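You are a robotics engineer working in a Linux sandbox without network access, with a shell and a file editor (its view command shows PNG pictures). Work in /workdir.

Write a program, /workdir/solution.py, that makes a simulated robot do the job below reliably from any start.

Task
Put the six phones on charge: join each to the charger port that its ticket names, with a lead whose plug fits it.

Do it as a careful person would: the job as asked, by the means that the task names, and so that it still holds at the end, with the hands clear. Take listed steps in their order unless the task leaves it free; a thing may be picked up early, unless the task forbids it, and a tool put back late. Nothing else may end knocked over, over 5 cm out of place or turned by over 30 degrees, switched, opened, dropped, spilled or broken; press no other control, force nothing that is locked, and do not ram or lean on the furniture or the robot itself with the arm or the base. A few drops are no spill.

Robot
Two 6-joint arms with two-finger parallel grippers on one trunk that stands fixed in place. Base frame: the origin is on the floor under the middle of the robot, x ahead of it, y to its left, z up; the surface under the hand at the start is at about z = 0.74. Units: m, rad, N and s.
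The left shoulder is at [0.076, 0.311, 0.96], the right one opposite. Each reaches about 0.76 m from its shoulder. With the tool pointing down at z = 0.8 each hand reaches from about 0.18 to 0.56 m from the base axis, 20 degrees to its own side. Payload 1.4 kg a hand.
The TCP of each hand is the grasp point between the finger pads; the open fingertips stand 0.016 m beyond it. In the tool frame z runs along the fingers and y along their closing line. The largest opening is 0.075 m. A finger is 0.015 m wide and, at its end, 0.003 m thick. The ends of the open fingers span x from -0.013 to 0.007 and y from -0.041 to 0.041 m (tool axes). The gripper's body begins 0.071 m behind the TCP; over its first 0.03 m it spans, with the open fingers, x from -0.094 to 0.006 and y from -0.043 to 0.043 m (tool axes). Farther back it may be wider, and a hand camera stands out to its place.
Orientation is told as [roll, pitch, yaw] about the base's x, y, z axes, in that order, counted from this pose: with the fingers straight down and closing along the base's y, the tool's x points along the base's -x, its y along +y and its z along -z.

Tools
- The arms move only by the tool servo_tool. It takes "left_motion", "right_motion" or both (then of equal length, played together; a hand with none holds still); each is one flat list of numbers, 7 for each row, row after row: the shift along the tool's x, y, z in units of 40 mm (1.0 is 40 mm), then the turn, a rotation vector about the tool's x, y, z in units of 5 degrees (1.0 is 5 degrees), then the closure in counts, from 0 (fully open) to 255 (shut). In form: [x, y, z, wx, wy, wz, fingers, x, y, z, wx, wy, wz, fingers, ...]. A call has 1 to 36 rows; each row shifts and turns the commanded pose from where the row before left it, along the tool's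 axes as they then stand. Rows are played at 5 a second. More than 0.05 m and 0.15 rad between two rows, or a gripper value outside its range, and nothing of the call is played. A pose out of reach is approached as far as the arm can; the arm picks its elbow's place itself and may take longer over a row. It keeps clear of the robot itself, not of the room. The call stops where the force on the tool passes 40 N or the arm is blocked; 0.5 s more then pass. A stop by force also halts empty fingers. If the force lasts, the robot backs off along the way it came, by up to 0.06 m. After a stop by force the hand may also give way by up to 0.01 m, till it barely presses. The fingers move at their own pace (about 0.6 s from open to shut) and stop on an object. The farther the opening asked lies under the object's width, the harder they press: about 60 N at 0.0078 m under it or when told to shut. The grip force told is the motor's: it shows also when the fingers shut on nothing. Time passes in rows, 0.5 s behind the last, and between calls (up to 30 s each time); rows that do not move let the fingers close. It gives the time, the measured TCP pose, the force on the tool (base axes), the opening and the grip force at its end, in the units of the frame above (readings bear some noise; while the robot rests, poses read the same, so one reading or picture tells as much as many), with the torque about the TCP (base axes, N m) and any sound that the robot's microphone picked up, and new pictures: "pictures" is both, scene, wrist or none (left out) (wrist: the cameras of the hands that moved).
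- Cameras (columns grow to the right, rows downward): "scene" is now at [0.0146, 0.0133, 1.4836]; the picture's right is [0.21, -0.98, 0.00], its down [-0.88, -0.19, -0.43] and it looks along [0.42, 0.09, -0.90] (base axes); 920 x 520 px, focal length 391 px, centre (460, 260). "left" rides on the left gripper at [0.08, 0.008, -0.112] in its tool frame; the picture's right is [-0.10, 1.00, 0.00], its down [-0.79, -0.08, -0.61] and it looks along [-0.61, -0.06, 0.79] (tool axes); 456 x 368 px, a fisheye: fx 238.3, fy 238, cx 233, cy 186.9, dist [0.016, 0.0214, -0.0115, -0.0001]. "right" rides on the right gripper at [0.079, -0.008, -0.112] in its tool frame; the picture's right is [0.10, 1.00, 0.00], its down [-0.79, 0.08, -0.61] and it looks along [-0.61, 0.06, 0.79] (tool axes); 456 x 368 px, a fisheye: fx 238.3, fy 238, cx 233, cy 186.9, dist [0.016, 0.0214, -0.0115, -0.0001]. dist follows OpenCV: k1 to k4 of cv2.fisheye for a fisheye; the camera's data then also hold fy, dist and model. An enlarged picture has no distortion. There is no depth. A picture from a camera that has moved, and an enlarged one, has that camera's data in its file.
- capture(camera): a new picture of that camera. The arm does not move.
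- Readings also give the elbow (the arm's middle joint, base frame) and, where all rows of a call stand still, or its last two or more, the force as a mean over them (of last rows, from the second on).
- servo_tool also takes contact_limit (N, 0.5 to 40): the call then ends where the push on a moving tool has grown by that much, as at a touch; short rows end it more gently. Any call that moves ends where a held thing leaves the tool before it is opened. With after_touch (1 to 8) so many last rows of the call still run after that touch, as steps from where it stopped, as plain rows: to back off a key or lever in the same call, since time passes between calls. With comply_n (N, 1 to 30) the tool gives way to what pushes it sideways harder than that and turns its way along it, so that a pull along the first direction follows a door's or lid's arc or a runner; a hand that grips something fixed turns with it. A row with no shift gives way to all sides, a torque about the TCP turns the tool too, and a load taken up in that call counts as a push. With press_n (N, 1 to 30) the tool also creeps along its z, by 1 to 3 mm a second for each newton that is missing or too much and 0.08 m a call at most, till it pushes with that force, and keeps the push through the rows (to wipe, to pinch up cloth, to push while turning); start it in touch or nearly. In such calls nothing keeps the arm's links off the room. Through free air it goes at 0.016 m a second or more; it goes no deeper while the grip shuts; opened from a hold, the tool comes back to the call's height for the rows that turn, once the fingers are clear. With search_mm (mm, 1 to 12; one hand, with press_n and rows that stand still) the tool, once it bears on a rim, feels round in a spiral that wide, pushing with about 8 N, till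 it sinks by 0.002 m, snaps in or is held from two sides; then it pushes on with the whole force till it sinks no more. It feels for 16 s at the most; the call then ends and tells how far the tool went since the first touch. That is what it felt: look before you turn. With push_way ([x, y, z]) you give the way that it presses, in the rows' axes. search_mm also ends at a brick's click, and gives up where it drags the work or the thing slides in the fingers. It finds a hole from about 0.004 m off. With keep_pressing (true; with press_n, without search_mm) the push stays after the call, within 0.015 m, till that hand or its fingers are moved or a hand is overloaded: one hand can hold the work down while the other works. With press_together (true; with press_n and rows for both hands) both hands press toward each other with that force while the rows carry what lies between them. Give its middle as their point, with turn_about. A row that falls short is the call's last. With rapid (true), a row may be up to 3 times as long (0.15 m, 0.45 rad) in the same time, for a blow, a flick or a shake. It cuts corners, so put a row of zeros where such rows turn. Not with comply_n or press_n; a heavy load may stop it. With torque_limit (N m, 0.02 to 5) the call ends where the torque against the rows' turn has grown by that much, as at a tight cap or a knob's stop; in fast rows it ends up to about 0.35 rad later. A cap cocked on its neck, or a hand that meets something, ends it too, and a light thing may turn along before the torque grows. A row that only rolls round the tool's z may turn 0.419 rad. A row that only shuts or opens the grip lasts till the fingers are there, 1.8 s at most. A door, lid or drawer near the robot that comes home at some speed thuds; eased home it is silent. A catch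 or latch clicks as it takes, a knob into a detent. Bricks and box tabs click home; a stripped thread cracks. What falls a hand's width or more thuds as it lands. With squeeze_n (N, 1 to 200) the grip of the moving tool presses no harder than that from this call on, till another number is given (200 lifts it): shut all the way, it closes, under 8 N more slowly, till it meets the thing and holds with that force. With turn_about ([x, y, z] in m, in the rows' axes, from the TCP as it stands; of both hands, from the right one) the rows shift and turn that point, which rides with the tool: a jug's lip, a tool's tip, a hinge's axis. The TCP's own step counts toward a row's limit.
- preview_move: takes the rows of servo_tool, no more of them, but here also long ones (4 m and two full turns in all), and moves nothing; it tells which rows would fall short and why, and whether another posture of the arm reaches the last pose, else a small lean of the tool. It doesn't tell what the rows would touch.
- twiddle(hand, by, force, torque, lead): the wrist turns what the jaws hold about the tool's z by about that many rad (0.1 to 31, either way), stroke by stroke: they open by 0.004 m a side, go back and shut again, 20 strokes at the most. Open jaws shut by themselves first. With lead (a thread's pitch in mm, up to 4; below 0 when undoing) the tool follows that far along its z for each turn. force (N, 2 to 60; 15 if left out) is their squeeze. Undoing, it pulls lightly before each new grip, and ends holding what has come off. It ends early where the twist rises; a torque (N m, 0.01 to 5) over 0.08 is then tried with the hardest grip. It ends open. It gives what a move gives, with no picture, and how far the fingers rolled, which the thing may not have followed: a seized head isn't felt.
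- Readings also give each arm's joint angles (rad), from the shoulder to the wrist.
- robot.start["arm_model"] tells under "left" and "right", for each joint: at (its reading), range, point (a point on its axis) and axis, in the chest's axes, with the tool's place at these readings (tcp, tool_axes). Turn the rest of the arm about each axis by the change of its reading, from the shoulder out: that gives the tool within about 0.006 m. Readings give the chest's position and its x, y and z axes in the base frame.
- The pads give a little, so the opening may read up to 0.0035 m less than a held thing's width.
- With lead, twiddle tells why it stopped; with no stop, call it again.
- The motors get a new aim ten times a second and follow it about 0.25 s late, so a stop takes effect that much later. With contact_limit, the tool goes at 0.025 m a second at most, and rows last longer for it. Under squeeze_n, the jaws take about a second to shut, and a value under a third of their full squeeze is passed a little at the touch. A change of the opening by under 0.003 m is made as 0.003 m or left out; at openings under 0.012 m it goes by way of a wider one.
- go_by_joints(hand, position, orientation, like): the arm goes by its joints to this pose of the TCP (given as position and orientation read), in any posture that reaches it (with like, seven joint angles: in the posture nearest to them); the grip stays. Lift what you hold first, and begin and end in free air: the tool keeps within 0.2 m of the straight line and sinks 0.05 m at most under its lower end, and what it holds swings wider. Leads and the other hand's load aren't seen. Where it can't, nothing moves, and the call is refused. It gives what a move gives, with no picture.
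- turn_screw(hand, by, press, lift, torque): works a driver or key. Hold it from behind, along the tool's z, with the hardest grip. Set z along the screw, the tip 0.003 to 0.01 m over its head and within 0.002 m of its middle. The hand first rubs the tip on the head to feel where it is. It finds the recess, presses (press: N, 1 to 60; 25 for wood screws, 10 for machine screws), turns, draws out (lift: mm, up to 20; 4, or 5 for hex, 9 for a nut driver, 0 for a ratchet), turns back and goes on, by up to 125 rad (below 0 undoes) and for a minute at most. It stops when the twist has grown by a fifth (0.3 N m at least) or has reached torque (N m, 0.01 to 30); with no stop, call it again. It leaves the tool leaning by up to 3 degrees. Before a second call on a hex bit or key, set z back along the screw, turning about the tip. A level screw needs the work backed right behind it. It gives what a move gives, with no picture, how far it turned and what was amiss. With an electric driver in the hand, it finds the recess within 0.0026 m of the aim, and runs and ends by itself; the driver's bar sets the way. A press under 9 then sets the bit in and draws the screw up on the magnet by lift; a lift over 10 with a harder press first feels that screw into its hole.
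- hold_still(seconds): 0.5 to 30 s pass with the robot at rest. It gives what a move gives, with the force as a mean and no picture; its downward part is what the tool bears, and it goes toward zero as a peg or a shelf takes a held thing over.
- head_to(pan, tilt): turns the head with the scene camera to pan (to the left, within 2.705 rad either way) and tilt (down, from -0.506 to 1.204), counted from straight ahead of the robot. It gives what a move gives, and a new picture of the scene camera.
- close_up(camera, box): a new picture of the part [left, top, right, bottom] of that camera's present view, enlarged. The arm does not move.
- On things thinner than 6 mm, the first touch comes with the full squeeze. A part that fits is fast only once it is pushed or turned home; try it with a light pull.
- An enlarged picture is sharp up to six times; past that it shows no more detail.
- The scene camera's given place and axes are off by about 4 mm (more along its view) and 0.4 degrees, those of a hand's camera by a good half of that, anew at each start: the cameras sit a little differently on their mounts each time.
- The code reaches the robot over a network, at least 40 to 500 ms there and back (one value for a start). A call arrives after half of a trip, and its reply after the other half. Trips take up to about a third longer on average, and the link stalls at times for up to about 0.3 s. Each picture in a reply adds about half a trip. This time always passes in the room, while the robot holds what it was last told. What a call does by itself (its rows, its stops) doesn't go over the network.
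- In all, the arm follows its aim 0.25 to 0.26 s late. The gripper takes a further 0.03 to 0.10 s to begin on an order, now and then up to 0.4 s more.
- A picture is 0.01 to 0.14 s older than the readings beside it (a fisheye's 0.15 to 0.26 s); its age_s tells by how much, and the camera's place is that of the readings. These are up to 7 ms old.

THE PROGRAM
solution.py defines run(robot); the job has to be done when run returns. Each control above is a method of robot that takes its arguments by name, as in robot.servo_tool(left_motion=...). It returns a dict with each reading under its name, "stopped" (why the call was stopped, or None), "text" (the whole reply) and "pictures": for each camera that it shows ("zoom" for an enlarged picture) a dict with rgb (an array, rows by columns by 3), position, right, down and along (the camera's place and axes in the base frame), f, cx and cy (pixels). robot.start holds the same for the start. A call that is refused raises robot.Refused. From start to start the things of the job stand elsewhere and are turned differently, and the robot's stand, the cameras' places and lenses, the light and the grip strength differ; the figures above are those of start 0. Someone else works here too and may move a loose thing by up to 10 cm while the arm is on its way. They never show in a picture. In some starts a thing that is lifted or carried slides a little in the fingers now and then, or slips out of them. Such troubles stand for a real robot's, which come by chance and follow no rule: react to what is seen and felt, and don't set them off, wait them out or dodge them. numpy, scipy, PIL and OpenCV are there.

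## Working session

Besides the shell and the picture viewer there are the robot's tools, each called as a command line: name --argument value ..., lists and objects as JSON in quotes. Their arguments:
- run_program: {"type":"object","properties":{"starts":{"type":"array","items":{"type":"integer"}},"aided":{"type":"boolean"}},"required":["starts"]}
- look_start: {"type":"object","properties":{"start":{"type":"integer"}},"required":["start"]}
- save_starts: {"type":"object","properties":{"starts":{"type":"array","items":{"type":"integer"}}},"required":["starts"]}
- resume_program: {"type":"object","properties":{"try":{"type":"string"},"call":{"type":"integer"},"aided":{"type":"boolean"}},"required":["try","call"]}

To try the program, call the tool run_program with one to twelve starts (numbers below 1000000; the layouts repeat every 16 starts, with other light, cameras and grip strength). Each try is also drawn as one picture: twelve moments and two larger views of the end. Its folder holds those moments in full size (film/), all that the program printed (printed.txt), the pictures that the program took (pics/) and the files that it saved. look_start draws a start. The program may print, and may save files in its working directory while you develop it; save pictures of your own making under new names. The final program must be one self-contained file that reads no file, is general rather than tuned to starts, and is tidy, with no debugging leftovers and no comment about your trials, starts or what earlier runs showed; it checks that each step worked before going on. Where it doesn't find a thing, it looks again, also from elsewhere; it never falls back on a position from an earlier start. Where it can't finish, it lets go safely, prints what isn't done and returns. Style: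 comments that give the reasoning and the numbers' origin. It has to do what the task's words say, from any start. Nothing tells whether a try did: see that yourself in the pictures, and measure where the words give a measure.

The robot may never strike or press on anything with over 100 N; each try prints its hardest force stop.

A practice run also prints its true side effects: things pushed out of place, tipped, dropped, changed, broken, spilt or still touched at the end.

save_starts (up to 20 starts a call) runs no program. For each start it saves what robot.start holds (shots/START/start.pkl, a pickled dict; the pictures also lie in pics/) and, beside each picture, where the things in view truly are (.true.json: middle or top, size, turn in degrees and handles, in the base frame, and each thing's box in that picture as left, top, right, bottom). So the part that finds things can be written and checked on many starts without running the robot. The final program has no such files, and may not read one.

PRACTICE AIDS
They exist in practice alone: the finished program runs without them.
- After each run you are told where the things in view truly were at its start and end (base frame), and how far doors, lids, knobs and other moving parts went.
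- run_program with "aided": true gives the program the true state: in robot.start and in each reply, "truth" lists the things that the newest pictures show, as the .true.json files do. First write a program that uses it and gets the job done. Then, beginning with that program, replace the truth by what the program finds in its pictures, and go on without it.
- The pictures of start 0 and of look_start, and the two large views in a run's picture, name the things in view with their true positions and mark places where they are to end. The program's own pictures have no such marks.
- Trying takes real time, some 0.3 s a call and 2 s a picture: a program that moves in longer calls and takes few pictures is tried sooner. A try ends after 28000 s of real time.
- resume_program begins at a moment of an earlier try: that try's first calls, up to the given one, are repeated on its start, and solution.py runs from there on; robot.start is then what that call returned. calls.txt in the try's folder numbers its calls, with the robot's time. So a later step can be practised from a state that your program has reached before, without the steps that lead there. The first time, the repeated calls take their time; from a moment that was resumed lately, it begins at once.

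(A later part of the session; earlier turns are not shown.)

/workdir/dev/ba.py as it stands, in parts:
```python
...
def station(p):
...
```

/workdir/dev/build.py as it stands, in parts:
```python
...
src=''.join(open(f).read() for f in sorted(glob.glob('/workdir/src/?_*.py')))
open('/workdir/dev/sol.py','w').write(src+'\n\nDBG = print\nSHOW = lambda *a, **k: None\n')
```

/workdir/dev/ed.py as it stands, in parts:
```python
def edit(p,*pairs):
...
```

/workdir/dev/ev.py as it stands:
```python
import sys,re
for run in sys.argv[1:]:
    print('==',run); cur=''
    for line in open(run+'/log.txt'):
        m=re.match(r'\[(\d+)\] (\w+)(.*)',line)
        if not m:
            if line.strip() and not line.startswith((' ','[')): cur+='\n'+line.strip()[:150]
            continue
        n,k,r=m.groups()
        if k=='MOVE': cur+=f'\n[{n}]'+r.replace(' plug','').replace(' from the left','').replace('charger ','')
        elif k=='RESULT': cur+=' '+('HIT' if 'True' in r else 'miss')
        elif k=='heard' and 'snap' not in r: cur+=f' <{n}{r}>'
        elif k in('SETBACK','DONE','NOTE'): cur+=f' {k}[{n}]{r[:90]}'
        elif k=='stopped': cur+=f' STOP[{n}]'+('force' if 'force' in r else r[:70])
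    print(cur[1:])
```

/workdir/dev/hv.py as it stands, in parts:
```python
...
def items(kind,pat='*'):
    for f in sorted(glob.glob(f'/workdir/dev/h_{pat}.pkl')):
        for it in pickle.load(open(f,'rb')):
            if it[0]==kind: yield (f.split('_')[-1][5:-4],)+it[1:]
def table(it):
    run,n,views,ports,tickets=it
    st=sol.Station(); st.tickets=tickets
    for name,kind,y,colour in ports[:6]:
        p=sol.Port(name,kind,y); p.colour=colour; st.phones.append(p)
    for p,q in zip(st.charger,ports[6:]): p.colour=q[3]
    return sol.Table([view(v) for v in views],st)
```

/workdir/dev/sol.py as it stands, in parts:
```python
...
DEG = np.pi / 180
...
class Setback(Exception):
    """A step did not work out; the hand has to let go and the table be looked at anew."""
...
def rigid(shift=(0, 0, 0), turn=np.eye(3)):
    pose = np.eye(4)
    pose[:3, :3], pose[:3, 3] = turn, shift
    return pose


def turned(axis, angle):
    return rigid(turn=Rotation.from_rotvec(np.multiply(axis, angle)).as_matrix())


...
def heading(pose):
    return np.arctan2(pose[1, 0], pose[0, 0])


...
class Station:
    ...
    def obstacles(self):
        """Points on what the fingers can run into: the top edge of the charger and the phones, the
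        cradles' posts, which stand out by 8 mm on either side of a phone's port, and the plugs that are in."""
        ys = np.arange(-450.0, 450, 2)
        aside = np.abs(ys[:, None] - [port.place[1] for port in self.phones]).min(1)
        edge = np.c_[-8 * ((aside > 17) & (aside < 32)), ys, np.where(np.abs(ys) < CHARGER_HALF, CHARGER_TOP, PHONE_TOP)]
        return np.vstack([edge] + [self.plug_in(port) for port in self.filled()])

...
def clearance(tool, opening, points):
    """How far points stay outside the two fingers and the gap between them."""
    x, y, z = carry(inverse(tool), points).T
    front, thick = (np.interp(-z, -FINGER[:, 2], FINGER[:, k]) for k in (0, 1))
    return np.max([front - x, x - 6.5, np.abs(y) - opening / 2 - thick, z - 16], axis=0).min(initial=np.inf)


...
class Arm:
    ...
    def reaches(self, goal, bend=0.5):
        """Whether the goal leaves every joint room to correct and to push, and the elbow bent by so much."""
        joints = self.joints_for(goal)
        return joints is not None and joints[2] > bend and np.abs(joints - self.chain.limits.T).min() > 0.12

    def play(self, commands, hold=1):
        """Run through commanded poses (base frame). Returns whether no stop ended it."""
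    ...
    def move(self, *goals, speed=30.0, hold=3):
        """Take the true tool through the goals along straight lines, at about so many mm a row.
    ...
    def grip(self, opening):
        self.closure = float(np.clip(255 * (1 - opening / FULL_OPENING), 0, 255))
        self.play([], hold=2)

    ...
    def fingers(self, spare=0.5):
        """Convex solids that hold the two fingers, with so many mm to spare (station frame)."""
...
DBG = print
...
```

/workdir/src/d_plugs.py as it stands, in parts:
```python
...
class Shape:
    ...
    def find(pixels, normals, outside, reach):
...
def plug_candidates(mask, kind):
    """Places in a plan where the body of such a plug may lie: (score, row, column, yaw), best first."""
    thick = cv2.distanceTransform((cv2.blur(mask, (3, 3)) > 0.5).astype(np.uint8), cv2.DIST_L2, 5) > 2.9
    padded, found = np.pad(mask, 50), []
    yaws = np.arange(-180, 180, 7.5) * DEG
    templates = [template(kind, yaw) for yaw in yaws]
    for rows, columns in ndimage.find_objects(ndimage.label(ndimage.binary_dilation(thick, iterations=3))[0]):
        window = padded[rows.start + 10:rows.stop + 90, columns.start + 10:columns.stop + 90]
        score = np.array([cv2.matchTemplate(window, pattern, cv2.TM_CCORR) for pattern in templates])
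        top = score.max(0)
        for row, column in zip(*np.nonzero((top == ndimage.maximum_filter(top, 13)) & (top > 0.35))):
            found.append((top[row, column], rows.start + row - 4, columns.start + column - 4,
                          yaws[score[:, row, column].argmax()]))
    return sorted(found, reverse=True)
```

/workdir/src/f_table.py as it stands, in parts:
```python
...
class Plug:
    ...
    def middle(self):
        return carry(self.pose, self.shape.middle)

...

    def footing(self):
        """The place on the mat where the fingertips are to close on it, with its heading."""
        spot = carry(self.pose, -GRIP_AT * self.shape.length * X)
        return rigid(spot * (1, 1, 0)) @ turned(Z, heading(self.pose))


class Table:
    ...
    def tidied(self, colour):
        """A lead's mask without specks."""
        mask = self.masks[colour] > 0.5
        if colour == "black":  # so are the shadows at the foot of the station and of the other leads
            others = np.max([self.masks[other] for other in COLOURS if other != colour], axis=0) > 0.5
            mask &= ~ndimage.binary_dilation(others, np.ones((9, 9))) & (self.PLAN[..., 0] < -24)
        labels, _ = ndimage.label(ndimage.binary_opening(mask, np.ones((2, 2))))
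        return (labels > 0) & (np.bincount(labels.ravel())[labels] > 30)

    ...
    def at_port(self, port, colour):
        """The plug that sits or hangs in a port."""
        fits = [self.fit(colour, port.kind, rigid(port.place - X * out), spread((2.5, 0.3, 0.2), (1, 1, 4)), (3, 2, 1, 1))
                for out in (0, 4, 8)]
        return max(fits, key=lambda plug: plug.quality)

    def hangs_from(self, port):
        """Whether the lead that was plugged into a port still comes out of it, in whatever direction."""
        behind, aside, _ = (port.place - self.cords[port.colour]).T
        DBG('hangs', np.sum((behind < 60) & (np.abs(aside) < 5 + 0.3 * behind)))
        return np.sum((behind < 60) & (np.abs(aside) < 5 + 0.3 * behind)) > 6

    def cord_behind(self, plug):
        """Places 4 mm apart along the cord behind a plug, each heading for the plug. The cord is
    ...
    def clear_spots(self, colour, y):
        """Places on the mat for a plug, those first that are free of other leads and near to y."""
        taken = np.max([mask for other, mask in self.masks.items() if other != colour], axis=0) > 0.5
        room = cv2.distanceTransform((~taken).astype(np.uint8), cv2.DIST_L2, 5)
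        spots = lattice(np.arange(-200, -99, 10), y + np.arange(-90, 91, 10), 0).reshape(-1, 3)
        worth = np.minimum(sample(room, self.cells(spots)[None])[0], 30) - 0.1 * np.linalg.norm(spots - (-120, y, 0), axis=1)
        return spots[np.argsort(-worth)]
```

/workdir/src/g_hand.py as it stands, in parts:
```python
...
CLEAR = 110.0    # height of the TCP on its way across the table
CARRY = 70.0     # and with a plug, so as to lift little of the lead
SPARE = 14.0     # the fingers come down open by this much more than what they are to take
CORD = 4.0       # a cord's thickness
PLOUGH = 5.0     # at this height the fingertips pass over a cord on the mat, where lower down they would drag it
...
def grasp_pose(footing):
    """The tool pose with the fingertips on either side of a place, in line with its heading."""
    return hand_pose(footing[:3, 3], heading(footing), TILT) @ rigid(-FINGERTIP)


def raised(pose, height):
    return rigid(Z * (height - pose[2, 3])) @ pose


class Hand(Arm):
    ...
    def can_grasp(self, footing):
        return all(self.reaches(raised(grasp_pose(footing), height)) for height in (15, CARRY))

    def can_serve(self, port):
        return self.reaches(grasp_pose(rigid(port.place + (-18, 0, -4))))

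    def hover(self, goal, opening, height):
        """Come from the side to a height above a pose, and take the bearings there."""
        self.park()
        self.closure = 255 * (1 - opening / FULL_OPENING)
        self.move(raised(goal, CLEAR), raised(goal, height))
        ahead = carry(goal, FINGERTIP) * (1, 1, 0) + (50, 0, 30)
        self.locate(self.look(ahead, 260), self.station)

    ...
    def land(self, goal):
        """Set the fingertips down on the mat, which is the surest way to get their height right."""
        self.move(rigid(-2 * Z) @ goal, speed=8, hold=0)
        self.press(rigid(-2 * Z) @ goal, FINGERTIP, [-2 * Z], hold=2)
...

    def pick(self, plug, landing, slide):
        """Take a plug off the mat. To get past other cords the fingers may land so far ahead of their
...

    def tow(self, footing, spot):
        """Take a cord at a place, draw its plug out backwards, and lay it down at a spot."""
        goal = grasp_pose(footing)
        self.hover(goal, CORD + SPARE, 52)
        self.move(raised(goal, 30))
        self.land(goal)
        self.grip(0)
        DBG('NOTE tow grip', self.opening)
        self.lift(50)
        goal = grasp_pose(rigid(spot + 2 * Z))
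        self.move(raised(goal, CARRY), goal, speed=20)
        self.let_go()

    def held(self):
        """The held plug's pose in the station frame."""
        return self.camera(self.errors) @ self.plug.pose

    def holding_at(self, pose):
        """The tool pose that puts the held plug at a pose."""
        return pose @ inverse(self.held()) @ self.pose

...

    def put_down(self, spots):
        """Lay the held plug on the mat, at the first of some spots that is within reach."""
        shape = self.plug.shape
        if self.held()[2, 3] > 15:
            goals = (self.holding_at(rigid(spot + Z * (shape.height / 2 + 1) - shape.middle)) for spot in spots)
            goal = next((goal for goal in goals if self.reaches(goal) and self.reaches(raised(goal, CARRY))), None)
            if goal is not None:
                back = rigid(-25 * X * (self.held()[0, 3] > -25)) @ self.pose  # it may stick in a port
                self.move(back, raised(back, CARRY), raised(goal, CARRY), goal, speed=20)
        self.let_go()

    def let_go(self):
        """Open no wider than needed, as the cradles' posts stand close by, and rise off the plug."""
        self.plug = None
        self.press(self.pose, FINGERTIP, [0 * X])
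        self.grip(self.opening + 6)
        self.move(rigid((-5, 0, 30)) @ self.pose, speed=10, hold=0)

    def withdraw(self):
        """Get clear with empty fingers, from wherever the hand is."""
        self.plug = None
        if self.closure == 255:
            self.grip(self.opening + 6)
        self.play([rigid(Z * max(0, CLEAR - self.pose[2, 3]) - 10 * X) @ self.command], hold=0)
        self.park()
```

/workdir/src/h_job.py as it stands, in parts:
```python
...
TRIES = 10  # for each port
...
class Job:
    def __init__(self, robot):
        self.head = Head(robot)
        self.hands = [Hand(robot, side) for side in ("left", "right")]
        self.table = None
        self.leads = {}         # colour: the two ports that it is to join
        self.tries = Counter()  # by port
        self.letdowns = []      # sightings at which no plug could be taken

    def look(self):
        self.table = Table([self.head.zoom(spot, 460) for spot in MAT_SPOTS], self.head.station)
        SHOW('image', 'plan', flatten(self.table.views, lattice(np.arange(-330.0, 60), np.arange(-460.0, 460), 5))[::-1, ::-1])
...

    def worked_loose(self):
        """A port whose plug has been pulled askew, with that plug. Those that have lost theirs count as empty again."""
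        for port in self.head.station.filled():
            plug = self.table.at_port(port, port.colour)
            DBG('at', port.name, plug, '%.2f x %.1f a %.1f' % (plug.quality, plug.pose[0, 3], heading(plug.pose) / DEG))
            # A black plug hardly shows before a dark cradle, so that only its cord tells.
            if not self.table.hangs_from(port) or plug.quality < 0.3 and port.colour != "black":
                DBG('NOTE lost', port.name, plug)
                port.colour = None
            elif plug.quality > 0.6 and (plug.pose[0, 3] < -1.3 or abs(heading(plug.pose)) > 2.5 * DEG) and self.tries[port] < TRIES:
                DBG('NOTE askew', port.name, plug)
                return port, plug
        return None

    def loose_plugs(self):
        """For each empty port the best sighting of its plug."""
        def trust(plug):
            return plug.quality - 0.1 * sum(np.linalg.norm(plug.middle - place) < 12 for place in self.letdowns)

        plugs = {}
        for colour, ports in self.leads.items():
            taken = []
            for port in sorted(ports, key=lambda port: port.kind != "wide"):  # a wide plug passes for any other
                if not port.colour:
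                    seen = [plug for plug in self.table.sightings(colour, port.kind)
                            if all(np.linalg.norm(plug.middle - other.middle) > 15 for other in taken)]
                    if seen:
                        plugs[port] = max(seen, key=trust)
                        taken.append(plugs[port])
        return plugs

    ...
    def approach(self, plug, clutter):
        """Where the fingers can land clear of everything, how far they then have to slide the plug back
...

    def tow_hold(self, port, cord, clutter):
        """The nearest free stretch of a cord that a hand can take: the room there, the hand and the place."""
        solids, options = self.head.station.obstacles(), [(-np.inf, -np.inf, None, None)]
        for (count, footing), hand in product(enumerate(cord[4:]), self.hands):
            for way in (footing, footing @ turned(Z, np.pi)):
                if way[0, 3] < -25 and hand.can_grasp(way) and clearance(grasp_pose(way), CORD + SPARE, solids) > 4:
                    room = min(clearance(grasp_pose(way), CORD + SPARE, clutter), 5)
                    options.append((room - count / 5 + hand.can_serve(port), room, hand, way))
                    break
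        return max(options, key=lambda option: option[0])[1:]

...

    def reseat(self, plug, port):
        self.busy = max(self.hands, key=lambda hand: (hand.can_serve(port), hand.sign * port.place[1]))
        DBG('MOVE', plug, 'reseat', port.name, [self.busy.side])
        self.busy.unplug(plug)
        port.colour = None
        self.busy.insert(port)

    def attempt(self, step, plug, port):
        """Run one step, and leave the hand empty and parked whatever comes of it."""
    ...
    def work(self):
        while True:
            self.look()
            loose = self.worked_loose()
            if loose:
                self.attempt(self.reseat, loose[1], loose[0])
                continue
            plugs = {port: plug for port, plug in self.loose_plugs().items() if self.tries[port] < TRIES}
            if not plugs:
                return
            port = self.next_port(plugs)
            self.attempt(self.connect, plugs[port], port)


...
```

```bash
cd /workdir && cat dev/ed.py && cat > /tmp/e1.py <<'E'
import sys; sys.path.insert(0,'/workdir/dev')
from ed import edit
edit('d_plugs.py',
("""    return sorted(found, reverse=True)""",
 """    return sorted((find for find in found if 0 <= find[1] < mask.shape[0] and 0 <= find[2] < mask.shape[1]), reverse=True)"""))
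edit('f_table.py',
("""    def footing(self):""",
'''    def about_face(self):
        """The same body taken for a plug that points the other way."""
        return Plug(self.colour, self.kind, self.pose @ rigid(-self.shape.length * X) @ turned(Z, np.pi), self.quality)

    def footing(self):'''),
("""        if colour == "black":  # so are the shadows at the foot of the station and of the other leads""",
 """        if colour == "black":  # the shadows at the foot of the station and of the other leads are as dark"""))
edit('g_hand.py',
(("    def tow(self","    def held(self"),
'''    def tow(self, footing, shift):
        """Take a cord at a place and draw it along the mat, so that its plug trails after it."""
        goal = grasp_pose(footing)
        self.hover(goal, CORD + SPARE, 52)
        self.move(raised(goal, 30))
        self.land(goal)
        self.grip(CORD - 2)  # a light hold, about 15 N
        DBG('NOTE tow grip', self.opening)
        pose = rigid(PLOUGH * Z) @ self.pose
        self.move(pose, rigid(shift) @ pose, speed=10)
        self.grip(CORD + SPARE)

'''),
(("    def put_down(self","    def let_go(self"),
'''    def put_down(self, spots, headings=(0, -40, 40)):
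        """Lay the held plug on the mat, with the first of some headings and at the first of some spots that are within reach."""
        shape = self.plug.shape
        if self.held()[2, 3] > 15:
            goals = (self.holding_at(rigid(spot + Z * (shape.height / 2 + 1)) @ turned(Z, angle * DEG) @ rigid(-shape.middle))
                     for angle, spot in product(headings, spots))
            goal = next((goal for goal in goals if self.reaches(goal) and self.reaches(raised(goal, CARRY))), None)
            if goal is not None:
                back = rigid(-25 * X * (self.held()[0, 3] > -25)) @ self.pose  # it may stick in a port
                self.move(back, raised(back, CARRY), raised(goal, CARRY), goal, speed=20)
        self.let_go()

'''),
("""        self.play([rigid(Z * max(0, CLEAR - self.pose[2, 3]) - 10 * X) @ self.command], hold=0)
""","""        self.play([rigid(Z * max(0, CLEAR - self.pose[2, 3]) - 10 * X) @ self.command], hold=0)
        self.grip(40)  # wide enough to drop a cord that clings
"""))
edit('h_job.py',
("""        self.letdowns = []      # sightings at which no plug could be taken
""","""        self.letdowns = []      # sightings at which no plug could be taken
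        self.snapped = {}       # port: the colour of the plug that was heard to go home in it
        self.busy = None        # the hand that is not parked
"""),
(("    def worked_loose(self","    def loose_plugs(self"),
'''    def worked_loose(self):
        """Check which plugs are still in their ports. Returns one that has been pulled askew, and its port."""
        askew = None
        for port, colour in self.snapped.items():
            plug = self.table.at_port(port, colour)
            DBG('at', port.name, plug, '%.2f x %.1f a %.1f' % (plug.quality, plug.pose[0, 3], heading(plug.pose) / DEG))
            # Another cord may cover a part of it, and a black plug hardly shows before a dark cradle.
            doubtful = port.colour and (plug.quality > 0.3 or colour == "black") and self.table.hangs_from(port)
            if bool(port.colour) != bool(plug.quality > 0.6 or doubtful): DBG('NOTE lost' if port.colour else 'NOTE back', port.name, plug)
            port.colour = colour if plug.quality > 0.6 or doubtful else None
            if plug.quality > 0.6 and (plug.pose[0, 3] < -1.3 or abs(heading(plug.pose)) > 2.5 * DEG) and self.tries[port] < TRIES:
                DBG('NOTE askew', port.name, plug)
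                askew = plug, port
        return askew

'''),
(("    def tow_hold(self","    def reseat(self"),
'''    def tow(self, plug, cord, clutter):
        """Draw a plug that is hemmed in back along its cord, to where there is the most room for the
        fingers. They take the nearest free stretch of the cord and go the way that stays clearest of the others."""
        solids = self.head.station.obstacles()

        def room(place, opening):
            firm = clearance(grasp_pose(place), opening, solids)
            return min(clearance(grasp_pose(place), opening, clutter), 5) if firm > 2 else -np.inf

        if len(cord) < 10:
            return False
        steps = max(range(8, min(len(cord), 24)), key=lambda k: room(cord[k], plug.shape.width + SPARE) - abs(k - 13) / 4)
        options = []
        for (count, place), angle in product(enumerate(cord[2:]), (0, -25, 25, -50, 50)):
            shift = -4 * steps * (place @ turned(Z, angle * DEG))[:3, 0]
            for facing in (0, np.pi):
                way = [rigid(shift * part) @ place @ turned(Z, facing) for part in (0, 0.3, 0.6, 1)]
                rooms = [room(place, CORD + SPARE) for place in way]
                if rooms[0] > -1.5 and min(rooms) > -np.inf:
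                    options.append((2 * rooms[0] + np.mean(rooms) - count / 3 - abs(angle) / 20 - facing, way, shift))
        for _, way, shift in sorted(options, key=lambda option: -option[0])[:60]:
            for hand in sorted(self.hands, key=lambda hand: -hand.sign * way[0][1, 3]):
                if hand.can_grasp(way[0]) and hand.can_grasp(way[-1]):
                    DBG('NOTE tow', hand.side, way[0][:3, 3].round()[:2], shift.round()[:2])
                    self.busy = hand
                    hand.tow(way[0], shift)
                    return True
        return False

    def connect(self, plug, port):
        """Plug in a plug, or else bring it into a better place for the next try."""
        cord = self.table.cord_behind(plug)
        clutter = self.table.clutter(plug, cord)
        for taken in (plug, plug.about_face()):  # a wrist cannot roll all the way round
            landing, slide, room = self.approach(taken, clutter)
            places = [taken.footing() @ rigid(X * shift) for shift in (landing, 0, -slide)]
            hands = [hand for hand in self.hands if all(map(hand.can_grasp, places))]
            if hands:
                break
        DBG('MOVE', plug, plug.middle.round()[:2], round(heading(plug.pose) / DEG), port.name, [hand.side[0] for hand in hands], 'q%.2f' % plug.quality, 'land %d slide %.0f room %.0f' % (landing, slide, room), '' if taken is plug else 'REVERSED')
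        # A plug that is hemmed in is towed; as it may spring back, each other try is made all the same.
        barred, tries = not hands or room < -8, self.tries[port]
        if (barred or room < 1 and tries % 2 == 1 or tries in (5, 8)) and self.tow(plug, cord, clutter):
            return
        try:
            if barred:
                raise Setback(f"neither the {plug} nor its cord can be reached")
            self.busy = max(hands, key=lambda hand: (hand.can_serve(port), hand.sign * (plug.middle[1] + port.place[1])))
            self.busy.pick(taken, landing, slide)
        except Setback:
            self.letdowns.append(plug.middle)
            raise
        if taken is not plug:
            side = 1 if heading(taken.pose) > 0 else -1
            self.busy.put_down(self.table.clear_spots(plug.colour, plug.middle[1]), side * np.arange(140, 50, -10))
        elif not self.busy.can_serve(port):
            DBG('NOTE handed over')
            self.busy.put_down(self.table.clear_spots(plug.colour, port.place[1]))
        else:
            self.insert(port)

    def insert(self, port):
        self.busy.insert(port)
        self.snapped[port] = port.colour

'''),
("""        port.colour = None
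        self.busy.insert(port)
""","""        port.colour = None
        self.insert(port)
"""),
("self.attempt(self.reseat, loose[1], loose[0])","self.attempt(self.reseat, *loose)"))
edit('f_table.py',("        return spots[np.argsort(-worth)]","        return spots[np.argsort(-worth)[:60]]"))
E
python3 /tmp/e1.py && python3 dev/build.py && python3 -c "import sys; sys.path.insert(0,'dev'); import sol"
```

```text
def edit(p,*pairs):
    p='/workdir/src/'+p; s=open(p).read()
    for a,b in pairs:
        if isinstance(a,tuple):
            i=s.index(a[0]); j=s.index(a[1],i) if a[1] else len(s); s=s[:i]+b+s[j:]
        else:
            assert s.count(a)==1,(p,a,s.count(a)); s=s.replace(a,b)
    open(p,'w').write(s)
```

run_program --starts '[1,4,5,6,7,8]'

```text
start 1: the program ran to its end; ended at 3023 s after 1901 calls; force stops 0; side effects: none; picture: runs/028_start1/film.png
truly, at the start (base frame, m): white lead middle [0.309, 0.044, 0.742]; white wide plug middle [0.45, 0.021, 0.744], turned -108.0 degrees; white small plug middle [0.438, -0.019, 0.744], turned -108.0 degrees; black lead middle [0.308, 0.218, 0.742]; black wide plug middle [0.422, 0.305, 0.745], turned -64.0 degrees; black pin plug middle [0.446, 0.27, 0.744], turned -62.0 degrees; yellow lead middle [0.32, -0.236, 0.743]; yellow wide plug middle [0.461, -0.241, 0.744], turned -98.0 degrees; yellow small plug middle [0.458, -0.283, 0.744], turned -100.0 degrees; teal lead middle [0.297, 0.246, 0.743]; teal wide plug middle [0.438, 0.21, 0.745], turned -115.0 degrees; teal small plug middle [0.417, 0.169, 0.744], turned -111.0 degrees; pink lead middle [0.365, 0.107, 0.743]; pink wide plug middle [0.494, 0.176, 0.744], turned -94.0 degrees; pink small plug middle [0.492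, 0.134, 0.744], turned -94.0 degrees; brown lead middle [0.295, -0.193, 0.742]
truly, at the end (base frame, m): white lead middle [0.372, 0.007, 0.75]; white wide plug middle [0.4, -0.077, 0.751], turned 75.0 degrees; white small plug middle [0.374, -0.067, 0.748], turned -83.0 degrees; black lead middle [0.428, 0.123, 0.752]; black wide plug middle [0.53, 0.003, 0.772], turned -90.0 degrees; black pin plug middle [0.535, 0.271, 0.772], turned -90.0 degrees; yellow lead middle [0.4, -0.12, 0.752]; yellow wide plug middle [0.53, -0.031, 0.772], turned -90.0 degrees; yellow small plug middle [0.531, -0.234, 0.772], turned -90.0 degrees; teal lead middle [0.427, 0.186, 0.752]; teal wide plug middle [0.405, -0.001, 0.748], turned -141.0 degrees; teal small plug middle [0.532, 0.36, 0.772], turned -89.0 degrees; pink lead middle [0.397, 0.045, 0.759]; pink wide plug middle [0.53, -0.065, 0.772], turned -90.0 degrees; pink small plug middle [0.368, 0.197, 0.747], turned 118.0 degrees; brown lead middle [0.419, -0.128, 0.75]
Not done: phone 1 from the left is not joined to charger port 2.
Not done: phone 3 from the left is not joined to charger port 6.
Not done: phone 4 from the left is not joined to charger port 1.
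Not done: phone 6 from the left is not joined to charger port 3.
T 2279

start 4: the program ran to its end; ended at 809 s after 513 calls; force stops 0; side effects: none; picture: runs/028_start4/film.png
truly, at the start (base frame, m): white lead middle [0.309, -0.064, 0.742]; white wide plug middle [0.451, -0.047, 0.744], turned -92.0 degrees; white small plug middle [0.45, -0.089, 0.744], turned -92.0 degrees; black lead middle [0.337, 0.281, 0.742]; black wide plug middle [0.479, 0.293, 0.744], turned -94.0 degrees; black pin plug middle [0.481, 0.25, 0.744], turned -94.0 degrees; yellow lead middle [0.315, -0.32, 0.742]; yellow wide plug middle [0.453, -0.284, 0.744], turned -84.0 degrees; yellow small plug middle [0.458, -0.326, 0.744], turned -84.0 degrees; teal lead middle [0.362, 0.137, 0.742]; teal wide plug middle [0.483, 0.213, 0.744], turned -66.0 degrees; teal small plug middle [0.501, 0.175, 0.744], turned -66.0 degrees; pink lead middle [0.294, 0.036, 0.742]; pink wide plug middle [0.434, 0.066, 0.744], turned -87.0 degrees; pink small plug middle [0.437, 0.024, 0.744], turned -87.0 degrees; brown lead middle [0.372, -0.169, 0.742]
truly, at the end (base frame, m): white lead middle [0.407, -0.017, 0.75]; white wide plug middle [0.531, 0.105, 0.772], turned -90.0 degrees; white small plug middle [0.531, -0.146, 0.772], turned -90.0 degrees; black lead middle [0.435, 0.141, 0.753]; black wide plug middle [0.53, 0.003, 0.772], turned -91.0 degrees; black pin plug middle [0.535, 0.272, 0.772], turned -90.0 degrees; yellow lead middle [0.399, -0.13, 0.752]; yellow wide plug middle [0.531, -0.031, 0.772], turned -90.0 degrees; yellow small plug middle [0.531, -0.234, 0.771], turned -90.0 degrees; teal lead middle [0.439, 0.207, 0.755]; teal wide plug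 middle [0.53, 0.071, 0.772], turned -90.0 degrees; teal small plug middle [0.531, 0.359, 0.772], turned -89.0 degrees; pink lead middle [0.427, 0.057, 0.754]; pink wide plug middle [0.53, -0.065, 0.772], turned -90.0 degrees; pink small plug middle [0.532, 0.186, 0.772], turned -90.0 degrees; brown lead middle [0.43, -0.142, 0.752]
T 556

start 5: the program ran to its end; ended at 1307 s after 913 calls; force stops 0; side effects: none; picture: runs/028_start5/film.png
truly, at the start (base frame, m): white lead middle [0.296, 0.008, 0.742]; white wide plug middle [0.438, 0.022, 0.744], turned -93.0 degrees; white small plug middle [0.437, -0.02, 0.744], turned -93.0 degrees; black lead middle [0.298, 0.276, 0.742]; black wide plug middle [0.415, 0.358, 0.744], turned -65.0 degrees; black pin plug middle [0.438, 0.322, 0.744], turned -63.0 degrees; yellow lead middle [0.318, -0.215, 0.743]; yellow wide plug middle [0.454, -0.248, 0.744], turned -109.0 degrees; yellow small plug middle [0.445, -0.29, 0.744], turned -114.0 degrees; teal lead middle [0.376, 0.253, 0.743]; teal wide plug middle [0.517, 0.234, 0.744], turned -103.0 degrees; teal small plug middle [0.509, 0.193, 0.744], turned -108.0 degrees; pink lead middle [0.333, 0.159, 0.742]; pink wide plug middle [0.474, 0.131, 0.744], turned -110.0 degrees; pink small plug middle [0.46, 0.091, 0.744], turned -110.0 degrees; brown lead middle [0.278, -0.153, 0.742]
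truly, at the end (base frame, m): white lead middle [0.405, -0.021, 0.752]; white wide plug middle [0.53, 0.105, 0.772], turned -90.0 degrees; white small plug middle [0.531, -0.146, 0.772], turned -90.0 degrees; black lead middle [0.426, 0.144, 0.755]; black wide plug middle [0.53, 0.003, 0.772], turned -91.0 degrees; black pin plug middle [0.535, 0.272, 0.772], turned -90.0 degrees; yellow lead middle [0.399, -0.133, 0.752]; yellow wide plug middle [0.53, -0.031, 0.772], turned -90.0 degrees; yellow small plug middle [0.532, -0.234, 0.772], turned -90.0 degrees; teal lead middle [0.432, 0.2, 0.757]; teal wide plug middle [0.53, 0.071, 0.772], turned -89.0 degrees; teal small plug middle [0.531, 0.36, 0.772], turned -90.0 degrees; pink lead middle [0.447, 0.073, 0.756]; pink wide plug middle [0.53, -0.065, 0.772], turned -90.0 degrees; pink small plug middle [0.532, 0.186, 0.772], turned -90.0 degrees; brown lead middle [0.406, -0.137, 0.75]
Not done: phone 6 from the left is not joined to charger port 3.
T 1020

start 6: the program ran to its end; ended at 1149 s after 831 calls; force stops 0; side effects: none; picture: runs/028_start6/film.png
truly, at the start (base frame, m): white lead middle [0.354, -0.001, 0.743]; white wide plug middle [0.491, -0.037, 0.744], turned -112.0 degrees; white small plug middle [0.478, -0.077, 0.744], turned -113.0 degrees; black lead middle [0.359, 0.327, 0.742]; black wide plug middle [0.495, 0.371, 0.744], turned -80.0 degrees; black pin plug middle [0.507, 0.33, 0.744], turned -80.0 degrees; yellow lead middle [0.278, -0.307, 0.742]; yellow wide plug middle [0.396, -0.226, 0.744], turned -64.0 degrees; yellow small plug middle [0.415, -0.263, 0.744], turned -64.0 degrees; teal lead middle [0.362, 0.175, 0.742]; teal wide plug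 middle [0.488, 0.185, 0.744], turned -66.0 degrees; teal small plug middle [0.506, 0.147, 0.744], turned -67.0 degrees; pink lead middle [0.332, 0.044, 0.743]; pink wide plug middle [0.45, 0.126, 0.744], turned -66.0 degrees; pink small plug middle [0.468, 0.088, 0.744], turned -64.0 degrees; brown lead middle [0.324, -0.142, 0.742]
truly, at the end (base frame, m): white lead middle [0.45, 0.025, 0.752]; white wide plug middle [0.531, 0.105, 0.772], turned -90.0 degrees; white small plug middle [0.531, -0.146, 0.772], turned -90.0 degrees; black lead middle [0.445, 0.114, 0.758]; black wide plug middle [0.53, 0.003, 0.772], turned -89.0 degrees; black pin plug middle [0.535, 0.272, 0.772], turned 90.0 degrees; yellow lead middle [0.399, -0.136, 0.752]; yellow wide plug middle [0.531, -0.031, 0.772], turned -90.0 degrees; yellow small plug middle [0.532, -0.234, 0.772], turned -90.0 degrees; teal lead middle [0.457, 0.174, 0.764]; teal wide plug middle [0.53, 0.071, 0.772], turned -90.0 degrees; teal small plug middle [0.532, 0.359, 0.772], turned -89.0 degrees; pink lead middle [0.456, 0.048, 0.758]; pink wide plug middle [0.53, -0.065, 0.772], turned -91.0 degrees; pink small plug middle [0.532, 0.185, 0.772], turned -89.0 degrees; brown lead middle [0.438, -0.124, 0.754]
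T 942

start 7: the program ran to its end; ended at 1113 s after 882 calls; force stops 0; side effects: none; picture: runs/028_start7/film.png
truly, at the start (base frame, m): white lead middle [0.324, 0.064, 0.744]; white wide plug middle [0.455, 0.006, 0.744], turned -122.0 degrees; white small plug middle [0.433, -0.029, 0.744], turned -123.0 degrees; black lead middle [0.297, 0.249, 0.742]; black wide plug middle [0.414, 0.332, 0.744], turned -63.0 degrees; black pin plug middle [0.437, 0.297, 0.744], turned -63.0 degrees; yellow lead middle [0.317, -0.173, 0.743]; yellow wide plug middle [0.458, -0.207, 0.744], turned -112.0 degrees; yellow small plug middle [0.437, -0.247, 0.744], turned -108.0 degrees; teal lead middle [0.367, 0.109, 0.743]; teal wide plug middle [0.487, 0.187, 0.744], turned -67.0 degrees; teal small plug middle [0.505, 0.15, 0.744], turned -67.0 degrees; pink lead middle [0.311, 0.1, 0.745]; pink wide plug middle [0.447, 0.146, 0.744], turned -79.0 degrees; pink small plug middle [0.454, 0.104, 0.744], turned -78.0 degrees; brown lead middle [0.304, -0.196, 0.743]
truly, at the end (base frame, m): white lead middle [0.426, -0.003, 0.754]; white wide plug middle [0.53, 0.105, 0.772], turned -90.0 degrees; white small plug middle [0.531, -0.145, 0.772], turned -91.0 degrees; black lead middle [0.425, 0.133, 0.754]; black wide plug middle [0.53, 0.003, 0.771], turned -90.0 degrees; black pin plug middle [0.535, 0.272, 0.772], turned -90.0 degrees; yellow lead middle [0.444, -0.152, 0.757]; yellow wide plug middle [0.53, -0.031, 0.772], turned -91.0 degrees; yellow small plug middle [0.531, -0.233, 0.772], turned -91.0 degrees; teal lead middle [0.452, 0.177, 0.757]; teal wide plug middle [0.53, 0.071, 0.772], turned -90.0 degrees; teal small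 plug middle [0.531, 0.359, 0.772], turned -90.0 degrees; pink lead middle [0.436, 0.072, 0.759]; pink wide plug middle [0.53, -0.065, 0.772], turned -90.0 degrees; pink small plug middle [0.532, 0.186, 0.772], turned -90.0 degrees; brown lead middle [0.457, -0.146, 0.76]
T 1007

start 8: the program ran to its end; ended at 1008 s after 761 calls; force stops 0; side effects: none; picture: runs/028_start8/film.png
truly, at the start (base frame, m): white lead middle [0.333, -0.013, 0.742]; white wide plug middle [0.473, 0.021, 0.744], turned -86.0 degrees; white small plug middle [0.476, -0.021, 0.744], turned -86.0 degrees; black lead middle [0.343, 0.351, 0.742]; black wide plug middle [0.483, 0.379, 0.744], turned -87.0 degrees; black pin plug middle [0.49, 0.337, 0.744], turned -87.0 degrees; yellow lead middle [0.378, -0.304, 0.742]; yellow wide plug middle [0.505, -0.237, 0.744], turned -71.0 degrees; yellow small plug middle [0.519, -0.277, 0.744], turned -71.0 degrees; teal lead middle [0.326, 0.212, 0.742]; teal wide plug middle [0.462, 0.256, 0.744], turned -81.0 degrees; teal small plug middle [0.47, 0.214, 0.744], turned -81.0 degrees; pink lead middle [0.332, 0.063, 0.742]; pink wide plug middle [0.463, 0.12, 0.744], turned -73.0 degrees; pink small plug middle [0.474, 0.079, 0.744], turned -71.0 degrees; brown lead middle [0.29, -0.102, 0.742]
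truly, at the end (base frame, m): white lead middle [0.34, 0.056, 0.747]; white wide plug middle [0.531, 0.105, 0.772], turned -90.0 degrees; white small plug middle [0.386, -0.063, 0.744], turned -98.0 degrees; black lead middle [0.418, 0.158, 0.762]; black wide plug middle [0.53, 0.003, 0.772], turned -92.0 degrees; black pin plug middle [0.535, 0.273, 0.772], turned -91.0 degrees; yellow lead middle [0.399, -0.133, 0.753]; yellow wide plug middle [0.53, -0.031, 0.772], turned -90.0 degrees; yellow small plug middle [0.531, -0.234, 0.772], turned -90.0 degrees; teal lead middle [0.433, 0.216, 0.754]; teal wide plug middle [0.531, 0.071, 0.772], turned -90.0 degrees; teal small plug middle [0.532, 0.36, 0.772], turned -90.0 degrees; pink lead middle [0.426, 0.063, 0.754]; pink wide plug middle [0.53, -0.065, 0.772], turned -90.0 degrees; pink small plug middle [0.531, 0.186, 0.772], turned -90.0 degrees; brown lead middle [0.247, -0.086, 0.742]
Not done: phone 4 from the left is not joined to charger port 1.
Not done: phone 6 from the left is not joined to charger port 3.
T 675
```

```bash
cd /workdir && sed -i "s/r\[:90\]/r[:60]/; s/.replace('charger ','')/.replace('charger ','').replace(' land 0 slide 0 room 7','').replace(\"'\",'')/" dev/ev.py && python3 dev/ev.py runs/028_start1 | head -32 | cut -c1-220; python3 dev/ev.py runs/028_start5 runs/028_start8 | cut -c1-220
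```

```text
== runs/028_start1
[45] teal small [-127.  149.] -20 phone 1 [l] q1.49 land -3 slide 9 room 7  HIT
[89] teal wide [-107.  191.] -22 port 2 [l] q1.50  HIT
[129] pink wide [-51. 155.] -3 port 6 [l] q1.49  HIT
[167] pink small [-16. 108.] 19 phone 3 [l] q1.49 land 0 slide 0 room -16  NOTE[167] tow left [-38. 100.] [-49. -17.] NOTE[174] tow grip 2.8
[183] pink small [-19.  82.] 27 phone 3 [l, r] q1.49 land 0 slide 0 room -18  NOTE[183] tow left [-90.  32.] [-76.   7.] NOTE[190] tow grip 2.6 NOTE[199] askew charger port 6 pink wide plug
[199] pink wide reseat port 6 [right] <210 pop> miss miss miss miss SETBACK[283] the pink wide plug does not go into charger port 6
[294] pink small [-39.  33.] 4 phone 3 [l, r] q1.49 land 0 slide 0 room -19  NOTE[294] tow left [-63.  31.] [-32.  -2.] NOTE[301] tow grip 2.6
[310] pink wide [-129. -106.] -7 port 6 [l, r] q1.43  miss SETBACK[342] the pink wide plug is on its side or has slipped
[353] white wide [-97.   0.] -5 port 1 [l, r] q1.47 land -3 slide 31 room -2  NOTE[353] tow left [-222.   32.] [-46.  25.] NOTE[360] tow grip 2.8
[369] white small [-106.  -38.] -18 phone 4 [l, r] q1.48  HIT
[409] white wide [-110.    2.] -20 port 1 [l, r] q1.47 land 12 slide 0 room -1  miss HIT
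[469] yellow wide [ -84. -260.] -8 port 5 [r] q1.50  HIT
[506] yellow small [ -85. -302.] -11 phone 5 [r] q1.48  HIT
[545] brown pin [-105. -185.] 17 phone 6 [r] q1.49  HIT
[577] brown wide [-122. -152.] 18 port 3 [r] q1.48 land 0 slide 10 room 7  HIT
[617] black wide [-111.  264.] 57 port 4 [l] q0.85 land 0 slide 35 room -2  NOTE[617] tow left [-196.  177.] [-52.   2.] NOTE[624] tow grip 3.0
[633] black pin [-139.  227.] -110 phone 2 [l] q0.78 land 0 slide 31 room -1 REVERSED NOTE[633] tow left [-131.  222.] [-64.   3.] STOP[640]: stopped in row 1 (left hand): the held thing left the tool; the comm NOTE[640]
[649] black wide [-122.  242.] 31 port 4 [l] q1.00 land 21 slide 0 room 3  SETBACK[661] the fingers closed on something else than the black wide pl
[669] black pin [-112.  238.] 35 phone 2 [l] q0.88 land 21 slide 0 room 5  SETBACK[681] the fingers closed on something else than the black pin plu
[689] black wide [-127.  250.] 30 port 4 [l] q1.27 land 21 slide 0 room -1  NOTE[689] tow left [-174.  223.] [-35. -20.] NOTE[696] tow grip 2.9
[705] black pin [-116.  222.] 23 phone 2 [l] q1.48  HIT
[744] pink small [-48.  -7.] -23 phone 3 [l, r] q1.43 land 0 slide 0 room -13  NOTE[744] tow left [-89.  10.] [-52.  -7.] STOP[751]: stopped in row 1 (left hand): the held thing left the tool; the comm NOTE[751] tow grip
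[759] white wide reseat port 1 [left] <770 pop> miss miss miss miss SETBACK[849] the white wide plug does not go into charger port 1 NOTE[860] askew phone 4 from the left white small plug
[860] white small reseat phone 4 [right] <871 pop> STOP[887]: stopped in row 2 (right hand): the arm was blocked; the commanded po miss STOP[906]: stopped in row 2 (right hand): the arm was blocked; the commanded po miss
[959] white small [-101. -180.] -23 phone 4 [l, r] q1.36  miss miss miss miss SETBACK[1046] the white small plug does not go into phone 4 from the left
[1057] black wide [-146.  250.] -3 port 4 [l] q1.20 land -24 slide 39 room 7  HIT
[1098] pink wide [-199.   11.] -69 port 6 [l] q1.38 land -3 slide 26 room 7  SETBACK[1116] the pink wide plug sits badly in the fingers
[1127] pink small [-169.  332.] 101 phone 3 [l] q1.47  NOTE[1127] tow left [-155.  275.] [ -1. -52.] NOTE[1134] tow grip 3.1
[1143] pink wide [-182.  -50.] -38 port 6 [l, r] q1.37 land 0 slide 4 room 7  NOTE[1143] tow right [-201.  -33.] [-23.  22.] NOTE[1150] tow grip 2.9
[1159] pink small [-179.  296.] 125 phone 3 [l] q1.46 land 3 slide 0 room 7 REVERSED
[1184] pink wide [-210.  -36.] -42 port 6 [l, r] q1.33  HIT
== runs/028_start5
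[45] teal wide [-28. 214.] -12 port 2 [l] q1.48  miss miss miss HIT
[146] teal small [-32. 166.] 22 phone 1 [l] q1.50  HIT
[184] pink wide [-72. 110.] -7 port 6 [l] q1.44 land 6 slide 0 room 7  HIT
[224] pink small [-41.  49.] 30 phone 3 [l, r] q1.14 land 0 slide 28 room -22  NOTE[224] tow left [-83.  26.] [-40.   1.] NOTE[231] tow grip 2.9
[240] pink small [-73.  39.] 31 phone 3 [l, r] q1.33 land -21 slide 23 room 3  HIT
[283] white small [-107.  -39.] -2 phone 4 [l, r] q1.48 land 0 slide 3 room 7  miss HIT
[345] white wide [-108.   -0.] 18 port 1 [l, r] q1.33 land 0 slide 19 room 7  HIT
[386] yellow wide [ -91. -266.] -20 port 5 [r] q1.49  HIT
[419] yellow small [ -99. -308.] -25 phone 5 [r] q1.50  HIT
[457] brown pin [-122. -163.] 16 phone 6 [r] q1.50 land 0 slide 5 room 7  miss miss miss miss SETBACK[514] the brown pin plug does not go into phone 6 from the left
[525] black pin [-74. 270.] 62 phone 2 [l] q1.47 land 18 slide 0 room 4  miss miss HIT
[600] black wide [-128.  331.] 54 port 4 [l] q1.47  HIT
[638] brown wide [-124. -122.] 79 port 3 [r] q1.32 land -24 slide 40 room 7  HIT
[674] brown pin [-117. -342.] 177 phone 6 [r] q1.02 land -6 slide 13 room 7 REVERSED
[700] brown pin [-115. -277.] 108 phone 6 [r] q1.34 land 3 slide 0 room 7 REVERSED
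[725] brown pin [-164. -292.] -98 phone 6 [r] q1.27 land 0 slide 0 room 1 REVERSED SETBACK[729] the brown pin plug is not where it was seen
[736] brown pin [-147. -327.] 81 phone 6 [r] q1.27  NOTE[736] tow right [-151. -350.] [ -8. -51.] NOTE[743] tow grip 2.9
[752] brown pin [-158. -371.] 75 phone 6 [r] q1.17 land 6 slide 0 room 6  STOP[778]: stopped in row 2 (right hand): the arm was blocked (hand on somethin STOP[779]: stopped in row 8 (right hand): the arm was blocked (han
[824] brown pin [-112. -380.] 168 phone 6 [r] q1.32 land -3 slide 13 room 7 REVERSED
[850] brown pin [-140. -406.] -119 phone 6 [r] q1.41 REVERSED NOTE[850] tow right [-128. -385.] [25. 46.] STOP[857]: stopped in row 2 (right hand): the held thing left the tool; the com NOTE[857] tow grip 2.9
[866] brown pin [-117. -362.] -119 phone 6 [r] q1.44 REVERSED
[889] brown pin [-117. -310.] 101 phone 6 [r] q1.31 land 0 slide 13 room 7 REVERSED DONE[913] 11
== runs/028_start8
[45] pink wide [-82.  98.] 17 port 6 [l, r] q1.49  HIT
[83] pink small [-63.  56.] 44 phone 3 [l, r] q1.50  HIT
[123] white small [-68. -41.] 3 phone 4 [l, r] q1.45  SETBACK[127] the white small plug is not where it was seen
[134] white wide [-72.  -2.] 17 port 1 [l, r] q1.48  HIT
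[171] white small [-68. -42.] 7 phone 4 [l, r] q1.46  SETBACK[175] the white small plug is not where it was seen
[182] white small [-68. -42.] 7 phone 4 [l, r] q1.46  SETBACK[186] the white small plug is not where it was seen
[193] brown pin [-112. -146.] -2 phone 6 [l, r] q1.46  SETBACK[197] the brown pin plug is not where it was seen
[204] brown wide [-114. -104.] -1 port 3 [l, r] q1.50  SETBACK[208] the brown wide plug is not where it was seen
[215] brown pin [-112. -146.] -2 phone 6 [l, r] q1.46  SETBACK[219] the brown pin plug is not where it was seen
[226] brown wide [-113. -104.] -1 port 3 [l, r] q1.49  SETBACK[230] the brown wide plug is not where it was seen
[237] brown pin [-112. -146.] -2 phone 6 [l, r] q1.46  SETBACK[241] the brown pin plug is not where it was seen
[248] brown wide [-113. -104.] -1 port 3 [l, r] q1.50  SETBACK[252] the brown wide plug is not where it was seen
[259] black pin [-58. 316.] 3 phone 2 [l] q1.48  HIT
[291] black wide [-62. 357.] 3 port 4 [l] q1.46  HIT
[329] teal small [-74. 193.] 10 phone 1 [l] q1.49  HIT
[366] teal wide [-69. 234.] -47 port 2 [l] q1.50 land 12 slide 0 room 7  HIT
[406] yellow wide [ -40. -258.] 19 port 5 [r] q1.48  HIT
[445] yellow small [ -25. -293.] -15 phone 5 [r] q1.50 land 0 slide 0 room -9  NOTE[445] tow right [ -48. -287.] [-50.  13.] NOTE[452] tow grip 2.7
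[461] yellow small [ -74. -282.] -24 phone 5 [r] q1.50  HIT
[500] white small [-68. -42.] 7 phone 4 [l, r] q1.46 land -42 slide 63 room 2  SETBACK[504] the white small plug is not where it was seen
[511] white small [-68. -42.] 7 phone 4 [l, r] q1.45 land -42 slide 63 room 2  NOTE[511] tow right [-119.  -47.] [-52.  -6.] NOTE[518] tow grip 2.1
[527] white small [-115.  -51.] 10 phone 4 [l, r] q1.48 land -24 slide 13 room 7  SETBACK[531] the white small plug is not where it was seen
[538] brown pin [-112. -146.] -1 phone 6 [l, r] q1.47  SETBACK[542] the brown pin plug is not where it was seen
[549] brown wide [-114. -104.] -1 port 3 [l, r] q1.50 land 9 slide 0 room 7  SETBACK[553] the brown wide plug is not where it was seen
[560] brown pin [-112. -146.] -1 phone 6 [l, r] q1.47  NOTE[560] tow right [-136. -145.] [-52.   1.] NOTE[567] tow grip 2.7
[576] brown wide [-114. -104.] -1 port 3 [l, r] q1.49 land 12 slide 0 room 7  NOTE[576] tow right [-215. -101.] [-91.  12.] NOTE[583] tow grip 2.7
[592] brown wide [-120. -103.] -3 port 3 [l, r] q1.48 land 18 slide 0 room 7  SETBACK[596] the brown wide plug is not where it was seen
[603] brown pin [-161. -147.] 2 phone 6 [l, r] q1.47  SETBACK[607] the brown pin plug is not where it was seen
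[614] white small [-115.  -51.] 10 phone 4 [l, r] q1.48 land -21 slide 13 room 7  SETBACK[618] the white small plug is not where it was seen
[625] white small [-115.  -51.] 10 phone 4 [l, r] q1.48 land -21 slide 13 room 7  NOTE[625] tow right [-138.  -55.] [-51.  -9.] NOTE[632] tow grip 2.7
[641] white small [-158.  -82.] -8 phone 4 [l, r] q1.47 land -15 slide 17 room 3  SETBACK[645] the white small plug is not where it was seen
[652] brown wide [-120. -103.] -3 port 3 [l, r] q1.48 land 18 slide 0 room 7  SETBACK[656] the brown wide plug is not where it was seen
[663] brown pin [-161. -147.] 2 phone 6 [l, r] q1.47  SETBACK[667] the brown pin plug is not where it was seen
[674] brown wide [-120. -103.] -3 port 3 [l, r] q1.47 land 18 slide 0 room 7  NOTE[674] tow right [-210.  -99.] [-84.   5.] NOTE[681] tow grip 3.0
[690] brown pin [-161. -147.] 3 phone 6 [l, r] q1.45  NOTE[690] tow right [-185. -148.] [-32.  -2.] NOTE[697] tow grip 2.7
[706] brown wide [-133. -101.] -4 port 3 [l, r] q1.31 land 21 slide 0 room 3  SETBACK[710] the brown wide plug is not where it was seen
[717] brown pin [-190. -149.] 5 phone 6 [l, r] q1.46  SETBACK[721] the brown pin plug is not where it was seen
[728] white small [-158.  -82.] -8 phone 4 [l, r] q1.48 land -42 slide 19 room 3  SETBACK[732] the white small plug is not where it was seen
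[739] brown wide [-133. -101.] -4 port 3 [l, r] q1.31 land 21 slide 0 room 3  SETBACK[743] the brown wide plug is not where it was seen
[750] brown pin [-190. -149.] 5 phone 6 [l, r] q1.46  SETBACK[754] the brown pin plug is not where it was seen DONE[761] 9
```

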